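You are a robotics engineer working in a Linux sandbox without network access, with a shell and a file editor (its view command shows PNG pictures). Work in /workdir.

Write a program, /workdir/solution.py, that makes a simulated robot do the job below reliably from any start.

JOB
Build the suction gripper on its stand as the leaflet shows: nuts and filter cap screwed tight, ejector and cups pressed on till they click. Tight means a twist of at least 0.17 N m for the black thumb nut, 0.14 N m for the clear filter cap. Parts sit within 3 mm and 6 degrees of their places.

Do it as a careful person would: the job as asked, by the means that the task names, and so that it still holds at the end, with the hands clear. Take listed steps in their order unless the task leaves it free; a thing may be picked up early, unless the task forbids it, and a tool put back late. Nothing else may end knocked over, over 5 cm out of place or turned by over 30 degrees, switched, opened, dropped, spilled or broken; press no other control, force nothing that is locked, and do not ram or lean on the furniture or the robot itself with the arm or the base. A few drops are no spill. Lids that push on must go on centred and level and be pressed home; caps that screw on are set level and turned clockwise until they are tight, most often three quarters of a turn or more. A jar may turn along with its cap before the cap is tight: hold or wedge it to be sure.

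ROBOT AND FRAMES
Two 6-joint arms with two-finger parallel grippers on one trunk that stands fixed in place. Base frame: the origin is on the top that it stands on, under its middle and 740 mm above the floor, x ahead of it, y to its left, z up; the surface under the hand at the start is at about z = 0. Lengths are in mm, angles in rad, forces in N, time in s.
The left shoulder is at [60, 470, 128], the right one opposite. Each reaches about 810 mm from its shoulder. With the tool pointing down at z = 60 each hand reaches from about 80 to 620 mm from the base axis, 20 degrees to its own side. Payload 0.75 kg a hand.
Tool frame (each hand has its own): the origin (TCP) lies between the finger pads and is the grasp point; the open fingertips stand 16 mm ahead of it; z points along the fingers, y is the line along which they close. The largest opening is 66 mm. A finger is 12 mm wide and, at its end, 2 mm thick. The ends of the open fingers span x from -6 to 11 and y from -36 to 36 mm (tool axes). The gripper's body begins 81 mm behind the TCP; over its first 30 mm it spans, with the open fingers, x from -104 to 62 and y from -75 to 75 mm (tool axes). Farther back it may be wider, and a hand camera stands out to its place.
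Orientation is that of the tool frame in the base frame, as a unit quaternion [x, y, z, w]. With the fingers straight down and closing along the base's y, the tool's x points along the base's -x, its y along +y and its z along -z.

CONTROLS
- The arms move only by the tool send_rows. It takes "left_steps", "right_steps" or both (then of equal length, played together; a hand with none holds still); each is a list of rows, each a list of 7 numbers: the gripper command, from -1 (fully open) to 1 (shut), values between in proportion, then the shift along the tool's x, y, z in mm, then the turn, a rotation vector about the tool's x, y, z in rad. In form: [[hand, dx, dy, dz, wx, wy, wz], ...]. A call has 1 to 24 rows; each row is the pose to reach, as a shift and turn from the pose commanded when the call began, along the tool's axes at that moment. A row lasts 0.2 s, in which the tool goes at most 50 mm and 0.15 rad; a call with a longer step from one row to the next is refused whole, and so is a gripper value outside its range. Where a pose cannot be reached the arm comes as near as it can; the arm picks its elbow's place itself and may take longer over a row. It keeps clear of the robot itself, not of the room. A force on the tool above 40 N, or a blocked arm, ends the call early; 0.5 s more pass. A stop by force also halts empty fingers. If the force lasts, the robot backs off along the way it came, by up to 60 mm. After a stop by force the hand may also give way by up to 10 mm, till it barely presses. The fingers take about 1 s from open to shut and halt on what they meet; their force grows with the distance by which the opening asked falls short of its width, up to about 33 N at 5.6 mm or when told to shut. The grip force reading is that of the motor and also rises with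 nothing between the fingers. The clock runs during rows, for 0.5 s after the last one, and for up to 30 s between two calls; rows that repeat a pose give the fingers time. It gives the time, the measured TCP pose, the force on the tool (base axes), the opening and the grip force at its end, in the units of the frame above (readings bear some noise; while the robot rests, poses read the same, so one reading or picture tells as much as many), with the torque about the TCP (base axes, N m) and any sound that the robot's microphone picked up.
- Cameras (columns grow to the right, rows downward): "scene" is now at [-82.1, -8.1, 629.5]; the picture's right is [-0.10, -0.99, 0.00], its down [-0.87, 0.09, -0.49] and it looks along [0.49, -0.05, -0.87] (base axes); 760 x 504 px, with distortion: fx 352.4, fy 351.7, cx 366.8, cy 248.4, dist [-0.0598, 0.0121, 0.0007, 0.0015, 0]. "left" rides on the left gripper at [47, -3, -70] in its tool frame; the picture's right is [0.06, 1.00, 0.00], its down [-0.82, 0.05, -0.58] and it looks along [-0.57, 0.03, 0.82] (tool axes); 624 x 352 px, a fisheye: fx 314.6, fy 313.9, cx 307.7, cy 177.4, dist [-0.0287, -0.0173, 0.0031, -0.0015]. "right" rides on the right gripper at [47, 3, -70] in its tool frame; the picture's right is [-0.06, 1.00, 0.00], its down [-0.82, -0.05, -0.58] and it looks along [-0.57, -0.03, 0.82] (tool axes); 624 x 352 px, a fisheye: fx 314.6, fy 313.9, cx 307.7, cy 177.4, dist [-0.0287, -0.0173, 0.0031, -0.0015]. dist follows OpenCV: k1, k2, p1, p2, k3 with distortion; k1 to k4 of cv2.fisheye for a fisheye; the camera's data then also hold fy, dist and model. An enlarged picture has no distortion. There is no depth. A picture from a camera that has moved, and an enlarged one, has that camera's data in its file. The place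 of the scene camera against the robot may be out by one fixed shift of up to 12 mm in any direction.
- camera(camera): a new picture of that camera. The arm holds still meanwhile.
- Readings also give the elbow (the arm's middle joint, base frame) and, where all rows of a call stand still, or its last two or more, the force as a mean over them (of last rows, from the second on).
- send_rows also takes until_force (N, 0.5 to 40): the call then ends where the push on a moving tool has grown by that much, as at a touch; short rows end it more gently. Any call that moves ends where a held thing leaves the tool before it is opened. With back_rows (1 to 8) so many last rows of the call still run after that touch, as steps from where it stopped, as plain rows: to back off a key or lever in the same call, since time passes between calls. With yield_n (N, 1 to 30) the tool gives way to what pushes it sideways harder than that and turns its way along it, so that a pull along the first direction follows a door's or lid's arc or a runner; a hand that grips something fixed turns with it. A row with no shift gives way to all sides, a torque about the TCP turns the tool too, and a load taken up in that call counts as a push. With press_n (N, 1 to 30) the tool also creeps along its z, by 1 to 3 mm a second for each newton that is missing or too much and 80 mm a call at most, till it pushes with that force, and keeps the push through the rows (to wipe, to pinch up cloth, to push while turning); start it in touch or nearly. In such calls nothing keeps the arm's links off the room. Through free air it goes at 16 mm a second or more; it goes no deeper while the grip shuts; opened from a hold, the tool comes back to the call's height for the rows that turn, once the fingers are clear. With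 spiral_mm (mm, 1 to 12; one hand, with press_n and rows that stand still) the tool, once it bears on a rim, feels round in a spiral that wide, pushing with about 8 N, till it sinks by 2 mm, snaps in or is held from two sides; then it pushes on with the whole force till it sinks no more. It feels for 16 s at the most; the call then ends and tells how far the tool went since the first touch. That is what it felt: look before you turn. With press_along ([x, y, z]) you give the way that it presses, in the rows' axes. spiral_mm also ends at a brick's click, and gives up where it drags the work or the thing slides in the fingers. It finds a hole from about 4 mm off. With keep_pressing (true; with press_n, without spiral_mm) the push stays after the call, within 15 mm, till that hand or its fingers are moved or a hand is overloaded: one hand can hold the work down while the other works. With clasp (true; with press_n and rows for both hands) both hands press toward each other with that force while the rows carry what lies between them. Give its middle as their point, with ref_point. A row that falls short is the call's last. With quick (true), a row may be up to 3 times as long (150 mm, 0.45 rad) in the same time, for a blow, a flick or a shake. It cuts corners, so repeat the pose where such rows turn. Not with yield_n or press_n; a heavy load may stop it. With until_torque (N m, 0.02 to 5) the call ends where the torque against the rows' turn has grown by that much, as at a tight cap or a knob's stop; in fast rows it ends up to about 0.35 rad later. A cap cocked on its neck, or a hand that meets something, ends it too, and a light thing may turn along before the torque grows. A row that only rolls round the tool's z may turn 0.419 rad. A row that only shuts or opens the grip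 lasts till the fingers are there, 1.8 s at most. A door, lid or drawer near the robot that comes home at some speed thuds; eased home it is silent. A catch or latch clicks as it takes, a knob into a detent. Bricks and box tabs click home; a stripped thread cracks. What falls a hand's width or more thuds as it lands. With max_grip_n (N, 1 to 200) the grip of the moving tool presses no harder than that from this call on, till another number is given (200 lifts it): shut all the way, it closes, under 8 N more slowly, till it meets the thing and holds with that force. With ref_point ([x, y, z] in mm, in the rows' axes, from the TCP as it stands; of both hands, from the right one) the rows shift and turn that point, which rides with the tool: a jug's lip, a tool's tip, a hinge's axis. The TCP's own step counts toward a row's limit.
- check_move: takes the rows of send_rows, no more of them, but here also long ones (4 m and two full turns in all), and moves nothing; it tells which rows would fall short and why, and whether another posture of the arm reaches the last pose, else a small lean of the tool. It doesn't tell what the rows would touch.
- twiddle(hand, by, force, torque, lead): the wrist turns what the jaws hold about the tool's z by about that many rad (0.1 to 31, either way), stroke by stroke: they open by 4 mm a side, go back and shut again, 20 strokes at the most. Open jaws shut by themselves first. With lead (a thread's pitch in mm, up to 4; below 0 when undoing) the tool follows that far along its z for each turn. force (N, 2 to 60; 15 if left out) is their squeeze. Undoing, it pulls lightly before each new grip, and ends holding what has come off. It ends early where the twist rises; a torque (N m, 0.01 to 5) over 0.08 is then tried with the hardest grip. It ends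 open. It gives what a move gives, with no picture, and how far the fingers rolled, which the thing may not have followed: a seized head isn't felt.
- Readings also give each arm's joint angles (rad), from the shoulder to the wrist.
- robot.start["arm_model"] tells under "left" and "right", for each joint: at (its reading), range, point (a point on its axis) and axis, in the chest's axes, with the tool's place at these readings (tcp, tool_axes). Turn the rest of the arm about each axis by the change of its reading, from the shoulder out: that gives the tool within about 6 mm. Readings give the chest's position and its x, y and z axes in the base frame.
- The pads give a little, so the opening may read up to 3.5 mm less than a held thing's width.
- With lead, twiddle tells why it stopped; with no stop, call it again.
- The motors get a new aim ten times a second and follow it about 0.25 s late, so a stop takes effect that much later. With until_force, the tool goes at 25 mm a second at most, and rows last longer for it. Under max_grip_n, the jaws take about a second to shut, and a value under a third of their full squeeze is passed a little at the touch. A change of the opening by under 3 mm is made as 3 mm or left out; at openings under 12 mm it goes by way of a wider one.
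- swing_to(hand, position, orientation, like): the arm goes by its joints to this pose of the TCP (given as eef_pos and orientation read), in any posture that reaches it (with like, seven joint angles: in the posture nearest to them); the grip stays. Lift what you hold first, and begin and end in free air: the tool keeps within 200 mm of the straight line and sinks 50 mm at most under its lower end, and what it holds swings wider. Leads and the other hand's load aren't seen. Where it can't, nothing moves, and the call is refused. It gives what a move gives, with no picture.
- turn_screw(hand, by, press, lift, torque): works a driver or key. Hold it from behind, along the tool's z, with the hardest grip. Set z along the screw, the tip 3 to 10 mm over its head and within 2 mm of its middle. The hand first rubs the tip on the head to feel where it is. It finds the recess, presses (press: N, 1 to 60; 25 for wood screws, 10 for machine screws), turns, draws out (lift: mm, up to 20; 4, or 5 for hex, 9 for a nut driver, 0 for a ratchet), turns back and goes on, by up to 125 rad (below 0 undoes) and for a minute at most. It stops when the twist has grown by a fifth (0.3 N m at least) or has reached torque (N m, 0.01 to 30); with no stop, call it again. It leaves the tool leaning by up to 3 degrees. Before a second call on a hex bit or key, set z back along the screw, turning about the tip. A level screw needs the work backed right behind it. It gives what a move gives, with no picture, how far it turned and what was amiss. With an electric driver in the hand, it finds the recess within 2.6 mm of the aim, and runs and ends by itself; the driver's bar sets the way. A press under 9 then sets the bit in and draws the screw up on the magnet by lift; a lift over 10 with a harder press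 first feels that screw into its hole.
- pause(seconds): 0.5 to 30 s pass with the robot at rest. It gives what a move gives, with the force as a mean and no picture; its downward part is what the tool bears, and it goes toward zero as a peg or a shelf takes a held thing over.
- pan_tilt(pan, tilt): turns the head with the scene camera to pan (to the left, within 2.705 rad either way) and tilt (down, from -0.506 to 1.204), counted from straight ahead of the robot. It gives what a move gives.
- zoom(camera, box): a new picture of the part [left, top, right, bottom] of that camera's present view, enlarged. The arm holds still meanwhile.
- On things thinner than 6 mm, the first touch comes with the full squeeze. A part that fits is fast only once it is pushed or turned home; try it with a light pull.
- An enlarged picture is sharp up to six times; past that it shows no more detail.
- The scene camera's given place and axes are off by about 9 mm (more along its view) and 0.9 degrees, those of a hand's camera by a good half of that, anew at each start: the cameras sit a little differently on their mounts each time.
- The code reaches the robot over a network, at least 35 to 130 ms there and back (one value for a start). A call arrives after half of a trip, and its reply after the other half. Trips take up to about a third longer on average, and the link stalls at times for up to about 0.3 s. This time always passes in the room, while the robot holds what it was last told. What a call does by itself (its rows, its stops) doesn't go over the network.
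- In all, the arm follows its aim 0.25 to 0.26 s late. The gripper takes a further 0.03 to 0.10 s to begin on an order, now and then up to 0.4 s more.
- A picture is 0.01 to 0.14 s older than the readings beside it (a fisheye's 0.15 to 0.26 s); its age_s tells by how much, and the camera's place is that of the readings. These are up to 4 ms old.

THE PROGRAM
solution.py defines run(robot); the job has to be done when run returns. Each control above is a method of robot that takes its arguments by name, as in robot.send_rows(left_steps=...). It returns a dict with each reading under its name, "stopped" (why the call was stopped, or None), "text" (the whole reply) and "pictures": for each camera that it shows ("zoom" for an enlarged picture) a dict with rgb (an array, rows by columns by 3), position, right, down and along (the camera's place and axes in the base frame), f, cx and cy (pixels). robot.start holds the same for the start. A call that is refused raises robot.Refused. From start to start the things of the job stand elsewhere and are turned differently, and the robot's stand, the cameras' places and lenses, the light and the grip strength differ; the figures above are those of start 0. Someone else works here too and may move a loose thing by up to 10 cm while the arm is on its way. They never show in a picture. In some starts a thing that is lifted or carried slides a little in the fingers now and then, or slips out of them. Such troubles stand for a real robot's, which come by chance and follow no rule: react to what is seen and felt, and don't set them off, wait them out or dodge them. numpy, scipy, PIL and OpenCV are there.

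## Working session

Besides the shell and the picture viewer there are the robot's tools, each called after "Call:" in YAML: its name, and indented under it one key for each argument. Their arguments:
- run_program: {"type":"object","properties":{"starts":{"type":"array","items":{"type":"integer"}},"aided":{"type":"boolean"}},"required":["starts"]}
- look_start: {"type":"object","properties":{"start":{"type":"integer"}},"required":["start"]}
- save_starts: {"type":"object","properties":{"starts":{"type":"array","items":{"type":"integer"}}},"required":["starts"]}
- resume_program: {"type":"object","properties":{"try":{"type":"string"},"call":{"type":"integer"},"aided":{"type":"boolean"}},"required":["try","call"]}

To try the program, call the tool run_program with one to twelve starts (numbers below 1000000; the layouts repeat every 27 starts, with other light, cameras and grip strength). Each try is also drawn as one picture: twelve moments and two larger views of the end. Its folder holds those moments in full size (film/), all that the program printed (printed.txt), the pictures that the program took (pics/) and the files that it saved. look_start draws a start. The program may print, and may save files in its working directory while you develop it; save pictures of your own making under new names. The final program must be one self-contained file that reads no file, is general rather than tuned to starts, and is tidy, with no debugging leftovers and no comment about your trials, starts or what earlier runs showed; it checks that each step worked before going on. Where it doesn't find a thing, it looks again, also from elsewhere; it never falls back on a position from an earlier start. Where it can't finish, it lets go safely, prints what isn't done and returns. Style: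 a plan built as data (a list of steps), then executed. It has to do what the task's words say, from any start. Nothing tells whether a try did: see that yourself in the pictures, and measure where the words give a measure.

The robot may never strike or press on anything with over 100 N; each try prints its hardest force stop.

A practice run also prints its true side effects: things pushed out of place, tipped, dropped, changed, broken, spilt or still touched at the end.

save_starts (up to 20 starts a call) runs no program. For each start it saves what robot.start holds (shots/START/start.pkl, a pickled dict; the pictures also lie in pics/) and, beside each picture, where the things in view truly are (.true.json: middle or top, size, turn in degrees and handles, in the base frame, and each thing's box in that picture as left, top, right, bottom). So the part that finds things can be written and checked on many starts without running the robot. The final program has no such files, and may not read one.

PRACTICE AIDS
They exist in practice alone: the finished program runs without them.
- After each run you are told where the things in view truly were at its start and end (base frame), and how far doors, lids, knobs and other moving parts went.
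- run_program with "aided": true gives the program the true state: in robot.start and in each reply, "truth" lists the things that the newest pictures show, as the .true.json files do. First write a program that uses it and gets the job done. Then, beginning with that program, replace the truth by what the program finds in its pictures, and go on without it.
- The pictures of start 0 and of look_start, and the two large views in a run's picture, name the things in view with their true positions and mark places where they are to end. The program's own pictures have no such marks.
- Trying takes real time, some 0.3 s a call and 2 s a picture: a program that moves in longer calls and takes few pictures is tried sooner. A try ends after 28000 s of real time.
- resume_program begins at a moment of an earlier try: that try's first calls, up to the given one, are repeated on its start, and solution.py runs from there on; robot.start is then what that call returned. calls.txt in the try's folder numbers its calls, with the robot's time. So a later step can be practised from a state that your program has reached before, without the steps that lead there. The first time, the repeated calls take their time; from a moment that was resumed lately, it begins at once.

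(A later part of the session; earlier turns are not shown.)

```bash
cd /workdir; cat src/40_arm.py src/dev.py exp/e9.py tools/lib.py
```

```text
# ---------------------------------------------------------------- arms

UPPER_ARM, UPPER_ARM_BEND = np.hypot(59.55, 300), np.arctan2(59.55, 300)
FOREARM, WRIST_TO_TCP = 300.0, 199.75
WIDEST = 66.0
SHOULDERS = {"left": np.array([60.0, 470.0, 128.0]), "right": np.array([60.0, -470.0, 128.0])}
READING_SIGNS = {"left": np.array([-1, 1, 1, -1, 1, -1]), "right": np.ones(6)}
JOINTS_LOW = np.array([-2.9, -1.6, 0.3, -2.2, 0.25, -2.9])
JOINTS_HIGH = np.array([2.9, 1.12, 2.8, 2.2, 2.08, 2.9])
LAG_LOW = np.array([-10, -32, -26, -10, -12, -13]) / 1000
LAG_HIGH = np.array([10, 14, 14, 10, 12, 13]) / 1000
SLACK = np.array([19, 42, 35, 16, 14, 18]) / 1000
FINGERS_DOWN = np.diag([-1.0, 1.0, -1.0])


def arm_layout(shoulder, joints):
    """Tool poses, elbows and wrists for rows of joint angles."""
    waist, upper, lower = joints[:, :1], joints[:, 1:2] + UPPER_ARM_BEND, joints[:, 1:2] + joints[:, 2:3]
    outward = np.c_[np.cos(waist), np.sin(waist), 0 * waist]
    elbows = shoulder + UPPER_ARM * (np.sin(upper) * outward + np.cos(upper) * UP)
    wrists = elbows + FOREARM * (np.sin(lower) * outward + np.cos(lower) * UP)
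    turns = Rotation.from_euler("ZY", np.c_[waist, lower - np.pi / 2]) * Rotation.from_euler("XYX", joints[:, 3:])
    poses = np.tile(np.eye(4), (len(joints), 1, 1))
    poses[:, :3, :3] = turns.as_matrix() @ rot_y(np.pi / 2)
    poses[:, :3, 3] = wrists + WRIST_TO_TCP * poses[:, :3, 2]
    return poses, elbows, wrists


def arm_angles(shoulder, poses):
    """Joint angles, elbow up, for rows of tool poses; a pose out of reach gives a straight elbow."""
    x, y, z = (poses[:, :3, 3] - WRIST_TO_TCP * poses[:, :3, 2] - shoulder).T
    span, lean, waist = np.sqrt(x * x + y * y + z * z), np.arctan2(np.hypot(x, y), z), np.arctan2(y, x)
    upper, lower = (np.arccos(np.clip((a * a + span * span - b * b) / (2 * a * span), -1, 1))
                    for a, b in ((UPPER_ARM, FOREARM), (FOREARM, UPPER_ARM)))
    forearm = Rotation.from_euler("ZY", np.c_[waist, lean + lower - np.pi / 2]).as_matrix()
    m = forearm.transpose(0, 2, 1) @ poses[:, :3, :3] @ rot_y(-np.pi / 2)
    return np.c_[waist, lean - upper - UPPER_ARM_BEND, upper + lower + UPPER_ARM_BEND,
                 np.arctan2(m[:, 1, 0], -m[:, 2, 0]), np.arccos(np.clip(m[:, 0, 0], -1, 1)),
                 np.arctan2(m[:, 0, 1], m[:, 0, 2])]


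def in_range(joints):
    return ((joints > JOINTS_LOW) & (joints < JOINTS_HIGH)).all(-1)


class Arm:
    """One arm: its readings, its commanded joints, and what the cameras have taught about its errors."""

    def __init__(self, robot, name):
        self.robot, self.name, self.shoulder = robot, name, SHOULDERS[name]
        self.read(robot.start)
        self.aim, self.grip = self.joints, -1.0
        self.lens = robot.start["pictures"][name]
        self.stated_mount = inverse(self.stated(self.joints)) @ camera_pose(self.lens)
        self.mount = self.stated_mount
        self.errors = np.zeros(14)
        self.doubt = np.diag(np.array([0.035, 0.015, 0.015, 0.06, 0.06, 0.06, 0.003, 0.003,
                                       1.0, 1.0, 1.0, 0.008, 0.008, 0.008]) ** 2)
        self.fix = np.eye(4)
        self.part, self.hold = None, None

    def read(self, reply):
        joints = np.delete(reply[self.name + "_joint angles"], 2) * READING_SIGNS[self.name]
        self.read_pose(frame(self.stated(joints)[:3, :3], reply[self.name + "_eef_pos"]))
        self.opening = reply[self.name + "_grip_width"]

    def read_pose(self, pose):
        self.joints = arm_angles(self.shoulder, pose[None])[0]

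    def stated(self, joints):
        """The tool pose as the robot states it."""
        return arm_layout(self.shoulder, joints[None])[0][0]

    @staticmethod
    def bending(joints, errors):
        """True minus read joint angles: fixed offsets, and a sag that grows with the reach."""
        reach = np.sin(joints[:, 1:2] + UPPER_ARM_BEND) + np.sin(joints[:, 1:2] + joints[:, 2:3]) - 1.4
        return errors[:6] + reach * np.r_[0, errors[6:8], 0, 0, 0]

    def layout(self, joints, errors=None):
        """True tool poses, elbows and wrists for rows of read joint angles."""
        errors = self.errors if errors is None else errors
        poses, elbows, wrists = arm_layout(self.shoulder, joints + self.bending(joints, errors))
        return self.fix @ poses @ nudged(np.eye(4), errors[8:]), elbows, wrists

    def pose(self, joints=None):
        return self.layout((self.joints if joints is None else joints)[None])[0][0]

    def solve(self, poses):
        """The joint readings at which the tool truly stands at these poses."""
        flanges = inverse(self.fix) @ np.reshape(poses, (-1, 4, 4)) @ inverse(nudged(np.eye(4), self.errors[8:]))
        joints = arm_angles(self.shoulder, flanges)
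        return (joints - self.bending(joints, self.errors)).reshape(np.shape(poses)[:-2] + (6,))

    def camera_doubt(self):
        """How the camera's pose depends on the errors, and its covariance along its own axes."""
        nudges = self.errors + 1e-5 * np.eye(len(self.errors))
        camera = self.pose() @ self.mount
        slopes = np.array([offset(self.layout(self.joints[None], e)[0][0] @ self.mount, camera) for e in nudges]).T
        slopes /= 1e-5
        play = 3.0 if self.part else 1.0
        return slopes, slopes @ self.doubt @ slopes.T + np.linalg.inv(stiffness([0.7] * 3 + [0.2] * 3)) * play

    def learn(self, camera, information):
        """Take in where a picture has shown the camera to be."""
        self.fix = np.eye(4)
        slopes, spread = self.camera_doubt()
        gain = self.doubt @ slopes.T @ np.linalg.inv(spread)
        if self.part is None:
            self.errors = self.errors + gain @ offset(camera, self.pose() @ self.mount)
            self.doubt = self.doubt - gain @ (spread - np.linalg.inv(information)) @ gain.T
        self.fix = camera @ inverse(self.pose() @ self.mount)

    def call(self, control, **arguments):
        reply = getattr(self.robot, control)(**arguments)
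        self.read(reply)
        return reply

    def follow(self, path, **options):
        """Command these joint angles row by row. Returns the last reply."""
        for first in range(0, len(path), 24):
            stretch = np.array(path[first:first + 24])
            origin = self.stated(self.aim)
            rows = [[self.grip, *offset(pose, origin).tolist()] for pose in arm_layout(self.shoulder, stretch)[0]]
            reply = self.call("send_rows", **{self.name + "_steps": rows}, **options)
            self.aim = self.joints + np.clip(stretch[-1] - self.joints, LAG_LOW, LAG_HIGH)
            if reply["stopped"]:
                self.aim = self.joints
                break
        return reply

    def sweep(self, corners, pace):
        """Rows along straight stretches in joint space that ease in and out; pace is in mm a row."""
        corners = np.array([self.aim, *corners])
        fine = np.vstack([np.linspace(a, b, 40, endpoint=False) for a, b in zip(corners, corners[1:])] + [corners[-1]])
        poses = arm_layout(self.shoulder, fine)[0]
        turns = Rotation.from_matrix(poses[1:, :3, :3] @ poses[:-1, :3, :3].transpose(0, 2, 1)).magnitude()
        lengths = np.max([np.linalg.norm(np.diff(poses[:, :3, 3], axis=0), axis=1) / pace, turns / 0.14], 0)
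        way = np.r_[0, np.cumsum(lengths + 1e-9)]
        count = int(way[-1]) + 2
        steps = np.minimum(np.minimum(np.arange(count) + 1, np.arange(count, 0, -1)) / 2, 1)
        marks = np.cumsum(steps) / steps.sum() * way[-1]
        return list(np.array([np.interp(marks, way, column) for column in fine.T]).T)

    def line(self, start, end):
        """Joint angles along a straight line between two true poses."""
        move = gap(end, start)
        shares = np.linspace(0, 1, int(norm(move[:3]) / 15) + 2)[1:]
        return self.solve([frame(rot(move[3:] * s) @ start[:3, :3], start[:3, 3] + move[:3] * s) for s in shares])

    def set_opening(self, width, **options):
        self.grip = float(np.clip(1 - 2 * width / WIDEST, -1, 1))
        return self.follow([self.aim] * 2, **options)
# ---- development harness
import pickle as _pickle, time as _time, traceback as _tb
cv2.setNumThreads(1)
np.set_printoptions(linewidth=220, suppress=True, precision=2)
class Recorder:
    def __init__(s, robot):
        s._r = robot; s.start = robot.start; s.Refused = robot.Refused; s.n = 0; s.t = 0
        s._f = open('rec.pkl', 'wb'); _pickle.dump(robot.start, s._f)
    def __getattr__(s, name):
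        def call(**kw):
            s.n += 1
            r = getattr(s._r, name)(**kw); s.t = r.get('time', s.t)
            d = dict(r); d['pictures'] = {k: {a: b for a, b in v.items() if a != 'rgb'} for k, v in r['pictures'].items()}
            _pickle.dump((s.n, name, kw, d), s._f); s._f.flush()
            if r.get('stopped'): note('STOPPED', name, r['stopped'])
            return r
        return call
_DEV = {}
def note(*a):
    if 'log' not in _DEV: _DEV['log'] = open('log.txt', 'w')
    R = _DEV.get('robot')
    print('[%d %.0fs c%.0f]' % (R.n, R.t, _time.process_time()) if R else '', *[('%.2f' % x if isinstance(x, float) else x) for x in a], file=_DEV['log'], flush=True)
def show(*a, **k): pass
def deg6(g): return np.asarray(g) * [1, 1, 1, 57.3, 57.3, 57.3]
_run = run
def run(robot):
    _DEV['robot'] = R = Recorder(robot)
    try: _run(R)
    except Exception: note(_tb.format_exc()); raise
def run(robot):
    arms={n:Arm(robot,n) for n in SHOULDERS}
    for a,y in((arms['left'],430),(arms['right'],-400)):
        p=a.pose(); up=frame(p[:3,:3],[p[0,3],p[1,3],max(p[2,3],250)])
        a.follow(a.sweep([a.solve(up),a.solve(frame(FINGERS_DOWN,(380,y,250)))],40)+[a.solve(frame(FINGERS_DOWN,(380,y,250)))]); a.set_opening(66)
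    robot.pan_tilt(pan=0,tilt=1.15); robot.camera(camera='scene'); robot.zoom(camera='scene',box=[0,0,760,504])
    for r in range(4):
        for c in range(4): robot.zoom(camera='scene',box=[40+c*150,40+r*103,40+c*150+230,40+r*103+153])
    for a,P in((arms['left'],[(250,250,130,0),(250,120,140,-60),(250,60,140,-120)]),(arms['right'],[(250,-300,130,0),(250,-120,140,60),(230,-60,130,120)])):
        for x,y,z,w in P:
            q=a.solve(frame(rot_z(w*DEGREE)@FINGERS_DOWN,(x,y,z))); a.follow(a.sweep([q],40)+[q]*2)
            robot.zoom(camera=a.name,box=[60,0,564,352]); robot.zoom(camera=a.name,box=[132,0,492,352])
        q=a.solve(frame(FINGERS_DOWN,(380,430 if a.name=='left' else -400,250))); a.follow(a.sweep([q],40))
import glob, pickle, sys, os, time
_upto=os.environ.get('UPTO','99')
for _f in sorted(glob.glob('/workdir/src/[0-9][0-9]_*.py')):
    if os.path.basename(_f)[:2]<=_upto: exec(compile(open(_f).read(),_f,'exec'))
np.set_printoptions(linewidth=200,suppress=True,precision=2)
def load_pics(run):
    L=pickle.load(open(f'/workdir/runs/{run}/log.pkl','rb'))
    out={}
    for e in L:
        if e['tag']=='pic':
            e['path']=f'/workdir/runs/{run}/'+e['file']; out[int(e['file'][1:4])]=e
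    return out
def campose(m):
    return frame(Rotation.from_matrix(np.c_[m['right'],m['down'],m['along']]).as_matrix(),m['position'])
def mkview(e,**kw):
    p=dict(e['meta']); p['rgb']=cv2.imread(e['path'])[:,:,::-1]
    v=View(p,campose(p),**kw); v.e=e; return v
def overlay(view,bodies,others=(),k=1,gain=1.0):
    im=np.clip(view.rgb[:,:,::-1]*gain,0,255).astype(np.uint8).copy()
    if k!=1: im=cv2.resize(im,None,fx=k,fy=k,interpolation=cv2.INTER_CUBIC)
    for b in bodies:
        P,uv,n,pt=view.edges(b,(*bodies,*others))
        if not len(P): continue
        pl,st=view.steps_across(uv,n,3); ok=((np.abs(pl)<1.2)&(st>0)).any(1)
        for u,o in zip(uv,ok): cv2.circle(im,tuple((((u+0.5)*k-0.5)*16).astype(int)),20,(0,255,0) if o else (255,0,255),-1,cv2.LINE_AA,4)
    return im
def montage(ims,cols,path='/tmp/a.png',w=None):
    if w: ims=[cv2.resize(i,(w,int(i.shape[0]*w/i.shape[1])),interpolation=cv2.INTER_AREA) for i in ims]
    h=max(i.shape[0] for i in ims); w=max(i.shape[1] for i in ims)
    M=np.zeros((h*((len(ims)+cols-1)//cols),w*cols,3),np.uint8)
    for k,i in enumerate(ims): M[h*(k//cols):h*(k//cols)+i.shape[0],w*(k%cols):w*(k%cols)+i.shape[1]]=i
    cv2.imwrite(path,M)
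```

Call:
run_program:
  starts: [0,1,2,3,4,5,6,8,9,11,12,13]

```text
start 0: the program ran to its end; ended at 32 s after 43 calls; force stops 0; side effects: none; picture: runs/013_start0/film.png
truly, at the start (base frame, mm): blue manifold middle [228.0, 283.0, 23.0], turned -70.0 degrees; keeper plate middle [372.0, 337.0, 16.0], turned -95.0 degrees; white filter middle [394.0, -463.0, 11.0], turned 176.0 degrees; brass plunger middle [378.0, -38.0, 28.0], turned 132.0 degrees; brass plunger middle [69.0, -18.0, 28.0], turned -166.0 degrees; brass plunger middle [410.0, -103.0, 28.0], turned -139.0 degrees; brass plunger middle [275.0, -398.0, 28.0], turned -137.0 degrees; black thumb nut middle [186.0, -165.0, 8.0], turned 23.0 degrees; black thumb nut middle [204.0, -49.0, 8.0], turned 32.0 degrees; clear filter cap middle [470.0, -174.0, 18.0], turned 10.0 degrees; vacuum ejector middle [95.0, -278.0, 9.0], turned -141.0 degrees; red suction cup middle [201.0, -1.0, 10.0], turned 153.0 degrees; red suction cup middle [331.0, -416.0, 10.0], turned 6.0 degrees; red suction cup middle [213.0, -123.0, 10.0], turned -35.0 degrees; red suction cup middle [159.0, -59.0, 10.0], turned -91.0 degrees; keeper rest middle [372.0, 337.0, 6.0], turned -95.0 degrees
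truly, at the end (base frame, mm): blue manifold middle [228.0, 283.0, 23.0], turned -70.0 degrees; keeper plate middle [372.0, 337.0, 16.0], turned -95.0 degrees; white filter middle [394.0, -463.0, 11.0], turned 176.0 degrees; brass plunger middle [378.0, -38.0, 28.0], turned 132.0 degrees; brass plunger middle [69.0, -18.0, 28.0], turned -166.0 degrees; brass plunger middle [410.0, -103.0, 28.0], turned -139.0 degrees; brass plunger middle [275.0, -398.0, 28.0], turned -137.0 degrees; black thumb nut middle [186.0, -165.0, 8.0], turned 23.0 degrees; black thumb nut middle [204.0, -49.0, 8.0], turned 32.0 degrees; clear filter cap middle [470.0, -174.0, 18.0], turned 10.0 degrees; vacuum ejector middle [95.0, -278.0, 9.0], turned -141.0 degrees; red suction cup middle [201.0, -1.0, 10.0], turned 153.0 degrees; red suction cup middle [331.0, -416.0, 10.0], turned 6.0 degrees; red suction cup middle [213.0, -123.0, 10.0], turned -35.0 degrees; red suction cup middle [159.0, -59.0, 10.0], turned -91.0 degrees; keeper rest middle [372.0, 337.0, 6.0], turned -95.0 degrees

start 1: the program ran to its end; ended at 36 s after 43 calls; force stops 0; side effects: none; picture: runs/013_start1/film.png
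truly, at the start (base frame, mm): blue manifold middle [196.0, 223.0, 23.0], turned 52.0 degrees; keeper plate middle [351.0, 290.0, 16.0], turned -76.0 degrees; white filter middle [443.0, -279.0, 11.0], turned -1.0 degrees; brass plunger middle [203.0, 49.0, 28.0], turned -46.0 degrees; brass plunger middle [144.0, -261.0, 28.0], turned -65.0 degrees; brass plunger middle [240.0, -388.0, 28.0], turned -113.0 degrees; brass plunger middle [387.0, -455.0, 28.0], turned -2.0 degrees; black thumb nut middle [445.0, -363.0, 8.0], turned -141.0 degrees; black thumb nut middle [318.0, 7.0, 20.0], turned -126.0 degrees; clear filter cap middle [362.0, -191.0, 32.0], turned 13.0 degrees; vacuum ejector middle [525.0, -130.0, 9.0], turned 56.0 degrees; red suction cup middle [298.0, -137.0, 10.0], turned 141.0 degrees; red suction cup middle [202.0, -162.0, 10.0], turned 41.0 degrees; red suction cup middle [252.0, -111.0, 10.0], turned -159.0 degrees; red suction cup middle [158.0, -310.0, 10.0], turned 22.0 degrees; fittings holder middle [380.0, -260.0, 7.0], turned -90.0 degrees
truly, at the end (base frame, mm): blue manifold middle [196.0, 223.0, 23.0], turned 52.0 degrees; keeper plate middle [351.0, 290.0, 16.0], turned -76.0 degrees; white filter middle [443.0, -279.0, 11.0], turned -1.0 degrees; brass plunger middle [203.0, 49.0, 28.0], turned -46.0 degrees; brass plunger middle [144.0, -261.0, 28.0], turned -65.0 degrees; brass plunger middle [240.0, -388.0, 28.0], turned -113.0 degrees; brass plunger middle [387.0, -455.0, 28.0], turned -2.0 degrees; black thumb nut middle [445.0, -363.0, 8.0], turned -141.0 degrees; black thumb nut middle [318.0, 7.0, 20.0], turned -126.0 degrees; clear filter cap middle [362.0, -191.0, 32.0], turned 13.0 degrees; vacuum ejector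 middle [525.0, -130.0, 9.0], turned 56.0 degrees; red suction cup middle [298.0, -137.0, 10.0], turned 141.0 degrees; red suction cup middle [202.0, -162.0, 10.0], turned 41.0 degrees; red suction cup middle [252.0, -111.0, 10.0], turned -159.0 degrees; red suction cup middle [158.0, -310.0, 10.0], turned 22.0 degrees; fittings holder middle [380.0, -260.0, 7.0], turned -90.0 degrees

start 2: the program ran to its end; ended at 35 s after 43 calls; force stops 0; side effects: none; picture: runs/013_start2/film.png
truly, at the start (base frame, mm): blue manifold middle [206.0, 237.0, 23.0], turned -123.0 degrees; keeper plate middle [361.0, 252.0, 16.0], turned -92.0 degrees; white filter middle [331.0, -327.0, 11.0], turned -151.0 degrees; brass plunger middle [527.0, -184.0, 28.0], turned 82.0 degrees; brass plunger middle [489.0, -262.0, 28.0], turned -53.0 degrees; brass plunger middle [123.0, -64.0, 28.0], turned 3.0 degrees; brass plunger middle [217.0, -125.0, 28.0], turned 92.0 degrees; black thumb nut middle [211.0, -70.0, 8.0], turned -161.0 degrees; black thumb nut middle [442.0, -314.0, 8.0], turned -13.0 degrees; clear filter cap middle [376.0, -187.0, 32.0], turned -92.0 degrees; vacuum ejector middle [243.0, -410.0, 9.0], turned 43.0 degrees; red suction cup middle [176.0, -201.0, 10.0], turned 85.0 degrees; red suction cup middle [385.0, -65.0, 10.0], turned 62.0 degrees; red suction cup middle [181.0, -16.0, 10.0], turned -35.0 degrees; red suction cup middle [280.0, 38.0, 22.0], turned 172.0 degrees; leaflet middle [515.0, 166.0, 133.0], turned -89.0 degrees
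truly, at the end (base frame, mm): blue manifold middle [206.0, 237.0, 23.0], turned -123.0 degrees; keeper plate middle [361.0, 252.0, 16.0], turned -92.0 degrees; white filter middle [331.0, -327.0, 11.0], turned -151.0 degrees; brass plunger middle [527.0, -184.0, 28.0], turned 82.0 degrees; brass plunger middle [489.0, -262.0, 28.0], turned -53.0 degrees; brass plunger middle [123.0, -64.0, 28.0], turned 3.0 degrees; brass plunger middle [217.0, -125.0, 28.0], turned 92.0 degrees; black thumb nut middle [211.0, -70.0, 8.0], turned -161.0 degrees; black thumb nut middle [442.0, -314.0, 8.0], turned -13.0 degrees; clear filter cap middle [376.0, -187.0, 32.0], turned -92.0 degrees; vacuum ejector middle [243.0, -410.0, 9.0], turned 43.0 degrees; red suction cup middle [176.0, -201.0, 10.0], turned 85.0 degrees; red suction cup middle [385.0, -65.0, 10.0], turned 62.0 degrees; red suction cup middle [181.0, -16.0, 10.0], turned -35.0 degrees; red suction cup middle [280.0, 38.0, 22.0], turned 172.0 degrees; fittings holder middle [380.0, -260.0, 7.0], turned -90.0 degrees

start 3: the program ran to its end; ended at 34 s after 43 calls; force stops 0; side effects: none; picture: runs/013_start3/film.png
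truly, at the start (base frame, mm): blue manifold middle [75.0, 235.0, 23.0], turned -104.0 degrees; keeper plate middle [227.0, 306.0, 16.0], turned -127.0 degrees; white filter middle [330.0, -162.0, 11.0], turned 82.0 degrees; brass plunger middle [95.0, -42.0, 28.0], turned -163.0 degrees; brass plunger middle [395.0, -219.0, 28.0], turned -71.0 degrees; brass plunger middle [46.0, -66.0, 28.0], turned 167.0 degrees; brass plunger middle [297.0, -463.0, 28.0], turned -155.0 degrees; black thumb nut middle [272.0, -187.0, 8.0], turned -147.0 degrees; black thumb nut middle [382.0, -459.0, 8.0], turned 170.0 degrees; clear filter cap middle [348.0, -21.0, 18.0], turned 131.0 degrees; vacuum ejector middle [84.0, -302.0, 9.0], turned -20.0 degrees; red suction cup middle [130.0, -138.0, 10.0], turned 104.0 degrees; red suction cup middle [286.0, -355.0, 10.0], turned -11.0 degrees; red suction cup middle [187.0, -176.0, 10.0], turned 40.0 degrees; red suction cup middle [333.0, -417.0, 24.0], turned 24.0 degrees; leaflet middle [520.0, 101.0, 133.0], turned -88.0 degrees
truly, at the end (base frame, mm): blue manifold middle [75.0, 235.0, 23.0], turned -104.0 degrees; keeper plate middle [227.0, 306.0, 16.0], turned -127.0 degrees; white filter middle [330.0, -162.0, 11.0], turned 82.0 degrees; brass plunger middle [95.0, -42.0, 28.0], turned -163.0 degrees; brass plunger middle [395.0, -219.0, 28.0], turned -71.0 degrees; brass plunger middle [46.0, -66.0, 28.0], turned 167.0 degrees; brass plunger middle [297.0, -463.0, 28.0], turned -155.0 degrees; black thumb nut middle [272.0, -187.0, 8.0], turned -147.0 degrees; black thumb nut middle [382.0, -459.0, 8.0], turned 170.0 degrees; clear filter cap middle [348.0, -21.0, 18.0], turned 131.0 degrees; vacuum ejector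 middle [84.0, -302.0, 9.0], turned -20.0 degrees; red suction cup middle [130.0, -138.0, 10.0], turned 104.0 degrees; red suction cup middle [286.0, -355.0, 10.0], turned -11.0 degrees; red suction cup middle [187.0, -176.0, 10.0], turned 40.0 degrees; red suction cup middle [333.0, -417.0, 24.0], turned 24.0 degrees; fittings holder middle [330.0, -310.0, 7.0], turned -90.0 degrees

start 4: the program ran to its end; ended at 32 s after 43 calls; force stops 0; side effects: none; picture: runs/013_start4/film.png
truly, at the start (base frame, mm): blue manifold middle [6.0, 293.0, 23.0], turned -12.0 degrees; keeper plate middle [286.0, 254.0, 16.0], turned -98.0 degrees; white filter middle [112.0, -12.0, 11.0], turned 108.0 degrees; brass plunger middle [400.0, -214.0, 28.0], turned 48.0 degrees; brass plunger middle [41.0, -127.0, 28.0], turned -128.0 degrees; brass plunger middle [-47.0, -129.0, 28.0], turned -140.0 degrees; brass plunger middle [487.0, -175.0, 28.0], turned -180.0 degrees; black thumb nut middle [96.0, -92.0, 8.0], turned 123.0 degrees; black thumb nut middle [277.0, 71.0, 8.0], turned -161.0 degrees; clear filter cap middle [342.0, -326.0, 18.0], turned -40.0 degrees; vacuum ejector middle [250.0, -455.0, 9.0], turned -179.0 degrees; red suction cup middle [123.0, 117.0, 14.0], turned -150.0 degrees; red suction cup middle [339.0, -419.0, 10.0], turned -180.0 degrees; red suction cup middle [259.0, 8.0, 10.0], turned -68.0 degrees; red suction cup middle [223.0, -222.0, 10.0], turned 112.0 degrees; keeper rest middle [286.0, 254.0, 6.0], turned -98.0 degrees
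truly, at the end (base frame, mm): blue manifold middle [6.0, 293.0, 23.0], turned -12.0 degrees; keeper plate middle [286.0, 254.0, 16.0], turned -98.0 degrees; white filter middle [112.0, -12.0, 11.0], turned 108.0 degrees; brass plunger middle [400.0, -214.0, 28.0], turned 48.0 degrees; brass plunger middle [41.0, -127.0, 28.0], turned -128.0 degrees; brass plunger middle [-47.0, -129.0, 28.0], turned -140.0 degrees; brass plunger middle [487.0, -175.0, 28.0], turned -180.0 degrees; black thumb nut middle [96.0, -92.0, 8.0], turned 123.0 degrees; black thumb nut middle [277.0, 71.0, 8.0], turned -161.0 degrees; clear filter cap middle [342.0, -326.0, 18.0], turned -40.0 degrees; vacuum ejector middle [250.0, -455.0, 9.0], turned -179.0 degrees; red suction cup middle [123.0, 117.0, 14.0], turned -150.0 degrees; red suction cup middle [339.0, -419.0, 10.0], turned -180.0 degrees; red suction cup middle [259.0, 8.0, 10.0], turned -68.0 degrees; red suction cup middle [223.0, -222.0, 10.0], turned 112.0 degrees; fittings holder middle [280.0, -260.0, 7.0], turned -90.0 degrees

start 5: the program ran to its end; ended at 33 s after 43 calls; force stops 0; side effects: none; picture: runs/013_start5/film.png
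truly, at the start (base frame, mm): blue manifold middle [216.0, 270.0, 23.0], turned 48.0 degrees; keeper plate middle [400.0, 215.0, 16.0], turned -104.0 degrees; white filter middle [446.0, -490.0, 11.0], turned -97.0 degrees; brass plunger middle [358.0, -32.0, 28.0], turned 131.0 degrees; brass plunger middle [556.0, -266.0, 28.0], turned -21.0 degrees; brass plunger middle [310.0, -539.0, 28.0], turned 97.0 degrees; brass plunger middle [119.0, 12.0, 28.0], turned 123.0 degrees; black thumb nut middle [358.0, -100.0, 8.0], turned 97.0 degrees; black thumb nut middle [265.0, -38.0, 20.0], turned 93.0 degrees; clear filter cap middle [205.0, -436.0, 18.0], turned 4.0 degrees; vacuum ejector middle [452.0, -397.0, 28.0], turned -6.0 degrees; red suction cup middle [147.0, -270.0, 10.0], turned 26.0 degrees; red suction cup middle [318.0, -436.0, 10.0], turned 108.0 degrees; red suction cup middle [369.0, -248.0, 24.0], turned 85.0 degrees; red suction cup middle [405.0, -138.0, 10.0], turned 91.0 degrees; plunger holder middle [260.0, -310.0, 9.0], turned -90.0 degrees
truly, at the end (base frame, mm): blue manifold middle [216.0, 270.0, 23.0], turned 48.0 degrees; keeper plate middle [400.0, 215.0, 16.0], turned -104.0 degrees; white filter middle [446.0, -490.0, 11.0], turned -97.0 degrees; brass plunger middle [358.0, -32.0, 28.0], turned 131.0 degrees; brass plunger middle [556.0, -266.0, 28.0], turned -21.0 degrees; brass plunger middle [310.0, -539.0, 28.0], turned 97.0 degrees; brass plunger middle [119.0, 12.0, 28.0], turned 123.0 degrees; black thumb nut middle [358.0, -100.0, 8.0], turned 97.0 degrees; black thumb nut middle [265.0, -38.0, 20.0], turned 93.0 degrees; clear filter cap middle [205.0, -436.0, 18.0], turned 4.0 degrees; vacuum ejector middle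 [452.0, -397.0, 28.0], turned -6.0 degrees; red suction cup middle [147.0, -270.0, 10.0], turned 26.0 degrees; red suction cup middle [318.0, -436.0, 10.0], turned 108.0 degrees; red suction cup middle [369.0, -248.0, 24.0], turned 85.0 degrees; red suction cup middle [405.0, -138.0, 10.0], turned 91.0 degrees; fittings holder middle [387.0, -298.0, 7.0], turned -91.0 degrees

start 6: the program ran to its end; ended at 35 s after 43 calls; force stops 0; side effects: none; picture: runs/013_start6/film.png
truly, at the start (base frame, mm): blue manifold middle [130.0, 223.0, 23.0], turned 70.0 degrees; keeper plate middle [295.0, 326.0, 16.0], turned -106.0 degrees; white filter middle [191.0, -65.0, 11.0], turned -107.0 degrees; brass plunger middle [133.0, 22.0, 28.0], turned -77.0 degrees; brass plunger middle [215.0, 11.0, 28.0], turned 40.0 degrees; brass plunger middle [151.0, -328.0, 28.0], turned 45.0 degrees; brass plunger middle [231.0, -425.0, 28.0], turned 175.0 degrees; black thumb nut middle [307.0, -6.0, 20.0], turned -72.0 degrees; black thumb nut middle [475.0, -263.0, 8.0], turned 36.0 degrees; clear filter cap middle [194.0, -214.0, 18.0], turned -105.0 degrees; vacuum ejector middle [527.0, -132.0, 9.0], turned -30.0 degrees; red suction cup middle [323.0, -287.0, 10.0], turned 10.0 degrees; red suction cup middle [203.0, -121.0, 10.0], turned 1.0 degrees; red suction cup middle [403.0, -442.0, 10.0], turned -126.0 degrees; red suction cup middle [314.0, -130.0, 10.0], turned -105.0 degrees; plunger holder middle [260.0, -260.0, 9.0], turned -90.0 degrees
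truly, at the end (base frame, mm): blue manifold middle [130.0, 223.0, 23.0], turned 70.0 degrees; keeper plate middle [295.0, 326.0, 16.0], turned -106.0 degrees; white filter middle [191.0, -65.0, 11.0], turned -107.0 degrees; brass plunger middle [133.0, 22.0, 28.0], turned -77.0 degrees; brass plunger middle [215.0, 11.0, 28.0], turned 40.0 degrees; brass plunger middle [151.0, -328.0, 28.0], turned 45.0 degrees; brass plunger middle [231.0, -425.0, 28.0], turned 175.0 degrees; black thumb nut middle [307.0, -6.0, 20.0], turned -72.0 degrees; black thumb nut middle [475.0, -263.0, 8.0], turned 36.0 degrees; clear filter cap middle [194.0, -214.0, 18.0], turned -105.0 degrees; vacuum ejector middle [527.0, -132.0, 9.0], turned -30.0 degrees; red suction cup middle [323.0, -287.0, 10.0], turned 10.0 degrees; red suction cup middle [203.0, -121.0, 10.0], turned 1.0 degrees; red suction cup middle [403.0, -442.0, 10.0], turned -126.0 degrees; red suction cup middle [314.0, -130.0, 10.0], turned -105.0 degrees; keeper rest middle [295.0, 326.0, 6.0], turned -106.0 degrees

start 8: the program ran to its end; ended at 34 s after 43 calls; force stops 0; side effects: none; picture: runs/013_start8/film.png
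truly, at the start (base frame, mm): blue manifold middle [133.0, 245.0, 23.0], turned -82.0 degrees; keeper plate middle [330.0, 350.0, 16.0], turned -59.0 degrees; white filter middle [197.0, -39.0, 11.0], turned 69.0 degrees; brass plunger middle [463.0, -187.0, 28.0], turned 134.0 degrees; brass plunger middle [262.0, -440.0, 28.0], turned 98.0 degrees; brass plunger middle [69.0, -66.0, 28.0], turned 142.0 degrees; brass plunger middle [279.0, -133.0, 28.0], turned 162.0 degrees; black thumb nut middle [214.0, 132.0, 8.0], turned 56.0 degrees; black thumb nut middle [154.0, -31.0, 8.0], turned -127.0 degrees; clear filter cap middle [438.0, -346.0, 18.0], turned 171.0 degrees; vacuum ejector middle [395.0, -77.0, 9.0], turned 47.0 degrees; red suction cup middle [169.0, 19.0, 10.0], turned 162.0 degrees; red suction cup middle [363.0, -97.0, 14.0], turned -78.0 degrees; red suction cup middle [174.0, -379.0, 10.0], turned 35.0 degrees; red suction cup middle [186.0, -235.0, 10.0], turned -68.0 degrees; fittings holder middle [380.0, -260.0, 7.0], turned -90.0 degrees
truly, at the end (base frame, mm): blue manifold middle [133.0, 245.0, 23.0], turned -82.0 degrees; keeper plate middle [330.0, 350.0, 16.0], turned -59.0 degrees; white filter middle [197.0, -39.0, 11.0], turned 69.0 degrees; brass plunger middle [463.0, -187.0, 28.0], turned 134.0 degrees; brass plunger middle [262.0, -440.0, 28.0], turned 98.0 degrees; brass plunger middle [69.0, -66.0, 28.0], turned 142.0 degrees; brass plunger middle [279.0, -133.0, 28.0], turned 162.0 degrees; black thumb nut middle [214.0, 132.0, 8.0], turned 56.0 degrees; black thumb nut middle [154.0, -31.0, 8.0], turned -127.0 degrees; clear filter cap middle [438.0, -346.0, 18.0], turned 171.0 degrees; vacuum ejector middle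 [395.0, -77.0, 9.0], turned 47.0 degrees; red suction cup middle [169.0, 19.0, 10.0], turned 162.0 degrees; red suction cup middle [363.0, -97.0, 14.0], turned -78.0 degrees; red suction cup middle [174.0, -379.0, 10.0], turned 35.0 degrees; red suction cup middle [186.0, -235.0, 10.0], turned -68.0 degrees; keeper rest middle [330.0, 350.0, 6.0], turned -59.0 degrees

start 9: the program ran to its end; ended at 33 s after 43 calls; force stops 0; side effects: none; picture: runs/013_start9/film.png
truly, at the start (base frame, mm): blue manifold middle [124.0, 278.0, 23.0], turned 171.0 degrees; keeper plate middle [324.0, 278.0, 16.0], turned -88.0 degrees; white filter middle [350.0, -95.0, 11.0], turned -20.0 degrees; brass plunger middle [164.0, 161.0, 28.0], turned 124.0 degrees; brass plunger middle [81.0, -268.0, 28.0], turned 102.0 degrees; brass plunger middle [489.0, -204.0, 28.0], turned 31.0 degrees; brass plunger middle [444.0, -206.0, 28.0], turned -112.0 degrees; black thumb nut middle [175.0, -19.0, 8.0], turned -64.0 degrees; black thumb nut middle [351.0, -417.0, 8.0], turned 167.0 degrees; clear filter cap middle [324.0, -22.0, 18.0], turned -137.0 degrees; vacuum ejector middle [517.0, -313.0, 9.0], turned -44.0 degrees; red suction cup middle [108.0, 42.0, 10.0], turned -177.0 degrees; red suction cup middle [262.0, -336.0, 10.0], turned 148.0 degrees; red suction cup middle [319.0, -185.0, 24.0], turned 103.0 degrees; red suction cup middle [200.0, -117.0, 10.0], turned 62.0 degrees; fittings holder middle [330.0, -260.0, 7.0], turned -90.0 degrees
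truly, at the end (base frame, mm): blue manifold middle [124.0, 278.0, 23.0], turned 171.0 degrees; keeper plate middle [324.0, 278.0, 16.0], turned -88.0 degrees; white filter middle [350.0, -95.0, 11.0], turned -20.0 degrees; brass plunger middle [164.0, 161.0, 28.0], turned 124.0 degrees; brass plunger middle [81.0, -268.0, 28.0], turned 102.0 degrees; brass plunger middle [489.0, -204.0, 28.0], turned 31.0 degrees; brass plunger middle [444.0, -206.0, 28.0], turned -112.0 degrees; black thumb nut middle [175.0, -19.0, 8.0], turned -64.0 degrees; black thumb nut middle [351.0, -417.0, 8.0], turned 167.0 degrees; clear filter cap middle [324.0, -22.0, 18.0], turned -137.0 degrees; vacuum ejector middle [517.0, -313.0, 9.0], turned -44.0 degrees; red suction cup middle [108.0, 42.0, 10.0], turned -177.0 degrees; red suction cup middle [262.0, -336.0, 10.0], turned 148.0 degrees; red suction cup middle [319.0, -185.0, 24.0], turned 103.0 degrees; red suction cup middle [200.0, -117.0, 10.0], turned 62.0 degrees; fittings holder middle [330.0, -260.0, 7.0], turned -90.0 degrees

start 11: the program ran to its end; ended at 34 s after 43 calls; force stops 0; side effects: none; picture: runs/013_start11/film.png
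truly, at the start (base frame, mm): blue manifold middle [193.0, 309.0, 23.0], turned -95.0 degrees; keeper plate middle [346.0, 361.0, 16.0], turned -107.0 degrees; white filter middle [475.0, -376.0, 11.0], turned 101.0 degrees; brass plunger middle [196.0, 51.0, 28.0], turned -59.0 degrees; brass plunger middle [154.0, 47.0, 28.0], turned 152.0 degrees; brass plunger middle [133.0, -3.0, 28.0], turned 120.0 degrees; brass plunger middle [398.0, -11.0, 28.0], turned 58.0 degrees; black thumb nut middle [434.0, -255.0, 8.0], turned 3.0 degrees; black thumb nut middle [305.0, -439.0, 8.0], turned 89.0 degrees; clear filter cap middle [181.0, -182.0, 18.0], turned -147.0 degrees; vacuum ejector middle [326.0, -368.0, 9.0], turned 49.0 degrees; red suction cup middle [150.0, -346.0, 10.0], turned 109.0 degrees; red suction cup middle [201.0, -56.0, 10.0], turned 128.0 degrees; red suction cup middle [359.0, -64.0, 10.0], turned 119.0 degrees; red suction cup middle [343.0, -134.0, 10.0], turned 115.0 degrees; fittings holder middle [380.0, -260.0, 7.0], turned -90.0 degrees
truly, at the end (base frame, mm): blue manifold middle [193.0, 309.0, 23.0], turned -95.0 degrees; keeper plate middle [346.0, 361.0, 16.0], turned -107.0 degrees; white filter middle [475.0, -376.0, 11.0], turned 101.0 degrees; brass plunger middle [196.0, 51.0, 28.0], turned -59.0 degrees; brass plunger middle [154.0, 47.0, 28.0], turned 152.0 degrees; brass plunger middle [133.0, -3.0, 28.0], turned 120.0 degrees; brass plunger middle [398.0, -11.0, 28.0], turned 58.0 degrees; black thumb nut middle [434.0, -255.0, 8.0], turned 3.0 degrees; black thumb nut middle [305.0, -439.0, 8.0], turned 89.0 degrees; clear filter cap middle [181.0, -182.0, 18.0], turned -147.0 degrees; vacuum ejector middle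 [326.0, -368.0, 9.0], turned 49.0 degrees; red suction cup middle [150.0, -346.0, 10.0], turned 109.0 degrees; red suction cup middle [201.0, -56.0, 10.0], turned 128.0 degrees; red suction cup middle [359.0, -64.0, 10.0], turned 119.0 degrees; red suction cup middle [343.0, -134.0, 10.0], turned 115.0 degrees; keeper rest middle [346.0, 361.0, 6.0], turned -107.0 degrees

start 12: the program ran to its end; ended at 35 s after 43 calls; force stops 0; side effects: none; picture: runs/013_start12/film.png
truly, at the start (base frame, mm): blue manifold middle [189.0, 180.0, 23.0], turned 46.0 degrees; keeper plate middle [370.0, 222.0, 16.0], turned -63.0 degrees; white filter middle [166.0, -71.0, 11.0], turned -152.0 degrees; brass plunger middle [339.0, -26.0, 18.0], turned -20.0 degrees; brass plunger middle [232.0, -140.0, 28.0], turned 169.0 degrees; brass plunger middle [131.0, -160.0, 28.0], turned 178.0 degrees; brass plunger middle [326.0, -265.0, 28.0], turned 79.0 degrees; black thumb nut middle [403.0, -361.0, 22.0], turned 128.0 degrees; black thumb nut middle [355.0, -154.0, 22.0], turned 100.0 degrees; clear filter cap middle [390.0, -432.0, 18.0], turned -42.0 degrees; vacuum ejector middle [456.0, -247.0, 9.0], turned 165.0 degrees; red suction cup middle [450.0, -152.0, 10.0], turned -37.0 degrees; red suction cup middle [214.0, -37.0, 10.0], turned 60.0 degrees; red suction cup middle [225.0, -419.0, 10.0], turned 11.0 degrees; red suction cup middle [391.0, -266.0, 24.0], turned -36.0 degrees; fittings holder middle [380.0, -260.0, 7.0], turned -90.0 degrees
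truly, at the end (base frame, mm): blue manifold middle [189.0, 180.0, 23.0], turned 46.0 degrees; keeper plate middle [370.0, 222.0, 16.0], turned -63.0 degrees; white filter middle [166.0, -71.0, 11.0], turned -152.0 degrees; brass plunger middle [339.0, -26.0, 18.0], turned -20.0 degrees; brass plunger middle [232.0, -140.0, 28.0], turned 169.0 degrees; brass plunger middle [131.0, -160.0, 28.0], turned 178.0 degrees; brass plunger middle [326.0, -265.0, 28.0], turned 79.0 degrees; black thumb nut middle [403.0, -361.0, 22.0], turned 128.0 degrees; black thumb nut middle [355.0, -154.0, 22.0], turned 100.0 degrees; clear filter cap middle [390.0, -432.0, 18.0], turned -42.0 degrees; vacuum ejector middle [456.0, -247.0, 9.0], turned 165.0 degrees; red suction cup middle [450.0, -152.0, 10.0], turned -37.0 degrees; red suction cup middle [214.0, -37.0, 10.0], turned 60.0 degrees; red suction cup middle [225.0, -419.0, 10.0], turned 11.0 degrees; red suction cup middle [391.0, -266.0, 24.0], turned -36.0 degrees; fittings holder middle [380.0, -260.0, 7.0], turned -90.0 degrees

start 13: the program ran to its end; ended at 35 s after 43 calls; force stops 0; side effects: none; picture: runs/013_start13/film.png
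truly, at the start (base frame, mm): blue manifold middle [183.0, 263.0, 23.0], turned 19.0 degrees; keeper plate middle [374.0, 314.0, 16.0], turned -90.0 degrees; white filter middle [385.0, -21.0, 11.0], turned -129.0 degrees; brass plunger middle [116.0, -257.0, 28.0], turned -109.0 degrees; brass plunger middle [182.0, -317.0, 28.0], turned 74.0 degrees; brass plunger middle [162.0, -22.0, 28.0], turned 80.0 degrees; brass plunger middle [71.0, -153.0, 28.0], turned -164.0 degrees; black thumb nut middle [442.0, -423.0, 8.0], turned -30.0 degrees; black thumb nut middle [354.0, 111.0, 12.0], turned 81.0 degrees; clear filter cap middle [443.0, -312.0, 18.0], turned -127.0 degrees; vacuum ejector middle [291.0, -474.0, 9.0], turned -10.0 degrees; red suction cup middle [199.0, -141.0, 10.0], turned 49.0 degrees; red suction cup middle [283.0, -375.0, 10.0], turned -160.0 degrees; red suction cup middle [345.0, -401.0, 10.0], turned -100.0 degrees; red suction cup middle [383.0, -107.0, 10.0], turned -8.0 degrees; keeper rest middle [374.0, 314.0, 6.0], turned -90.0 degrees
truly, at the end (base frame, mm): blue manifold middle [183.0, 263.0, 23.0], turned 19.0 degrees; keeper plate middle [374.0, 314.0, 16.0], turned -90.0 degrees; white filter middle [385.0, -21.0, 11.0], turned -129.0 degrees; brass plunger middle [116.0, -257.0, 28.0], turned -109.0 degrees; brass plunger middle [182.0, -317.0, 28.0], turned 74.0 degrees; brass plunger middle [162.0, -22.0, 28.0], turned 80.0 degrees; brass plunger middle [71.0, -153.0, 28.0], turned -164.0 degrees; black thumb nut middle [442.0, -423.0, 8.0], turned -30.0 degrees; black thumb nut middle [354.0, 111.0, 12.0], turned 81.0 degrees; clear filter cap middle [443.0, -312.0, 18.0], turned -127.0 degrees; vacuum ejector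 middle [291.0, -474.0, 9.0], turned -10.0 degrees; red suction cup middle [199.0, -141.0, 10.0], turned 49.0 degrees; red suction cup middle [283.0, -375.0, 10.0], turned -160.0 degrees; red suction cup middle [345.0, -401.0, 10.0], turned -100.0 degrees; red suction cup middle [383.0, -107.0, 10.0], turned -8.0 degrees; keeper rest middle [374.0, 314.0, 6.0], turned -90.0 degrees
```

```bash
cd /workdir; ls runs/013_start0 runs/013_start0/pics; cat runs/013_start0/calls.txt | head -60; cat tools/mont.py; python tools/mont.py /tmp/a.png 3 660 $(for s in 0 1 2 3 4 5 6 8 9 11 12 13; do ls runs/013_start$s/pics/*_zoom.png | head -1; done)
```

```text
runs/013_start0:
calls.txt
film
film.png
pics
printed.txt
rec.pkl
solution.py

runs/013_start0/pics:
000_left.json
000_left.png
000_right.json
000_right.png
000_scene.json
000_scene.png
007_scene.json
007_scene.png
008_zoom.json
008_zoom.png
009_zoom.json
009_zoom.png
010_zoom.json
010_zoom.png
011_zoom.json
011_zoom.png
012_zoom.json
012_zoom.png
013_zoom.json
013_zoom.png
014_zoom.json
014_zoom.png
015_zoom.json
015_zoom.png
016_zoom.json
016_zoom.png
017_zoom.json
017_zoom.png
018_zoom.json
018_zoom.png
019_zoom.json
019_zoom.png
020_zoom.json
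020_zoom.png
021_zoom.json
021_zoom.png
022_zoom.json
022_zoom.png
023_zoom.json
023_zoom.png
024_zoom.json
024_zoom.png
026_zoom.json
026_zoom.png
027_zoom.json
027_zoom.png
030_zoom.json
030_zoom.png
031_zoom.json
031_zoom.png
033_zoom.json
033_zoom.png
034_zoom.json
034_zoom.png
038_zoom.json
038_zoom.png
039_zoom.json
039_zoom.png
042_zoom.json
042_zoom.png
043_zoom.json
043_zoom.png
045_zoom.json
045_zoom.png
046_zoom.json
046_zoom.png
1 1.6 s send_rows
2 2.5 s send_rows
3 4.7 s send_rows
4 5.6 s send_rows
5 6.8 s pan_tilt
6 6.8 s camera
7 6.9 s zoom
8 7.0 s zoom
9 7.0 s zoom
10 7.1 s zoom
11 7.2 s zoom
12 7.2 s zoom
13 7.3 s zoom
14 7.4 s zoom
15 7.5 s zoom
16 7.5 s zoom
17 7.6 s zoom
18 7.7 s zoom
19 7.7 s zoom
20 7.8 s zoom
21 7.9 s zoom
22 8.0 s zoom
23 8.0 s zoom
24 10.6 s send_rows
25 10.7 s zoom
26 10.7 s zoom
27 13.5 s send_rows
28 13.5 s zoom
29 13.6 s zoom
30 16.4 s send_rows
31 16.4 s zoom
32 16.5 s zoom
33 20.3 s send_rows
34 22.6 s send_rows
35 22.7 s zoom
36 22.8 s zoom
37 25.5 s send_rows
38 25.6 s zoom
39 25.6 s zoom
40 28.4 s send_rows
41 28.5 s zoom
42 28.5 s zoom
43 32.3 s send_rows
import sys
from PIL import Image, ImageDraw
import os
out=sys.argv[1]; cols=int(sys.argv[2]); w=int(sys.argv[3]); fs=sys.argv[4:]
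ims=[Image.open(f).convert('RGB') for f in fs]
ims=[im.resize((w,int(im.height*w/im.width)),Image.LANCZOS) for im in ims]
h=max(im.height for im in ims)
M=Image.new('RGB',(w*cols,h*((len(ims)+cols-1)//cols)))
for i,im in enumerate(ims):
    ImageDraw.Draw(im).text((3,3),os.path.basename(fs[i]),fill=(255,255,0)); M.paste(im,(w*(i%cols),h*(i//cols)))
M.save(out)
```

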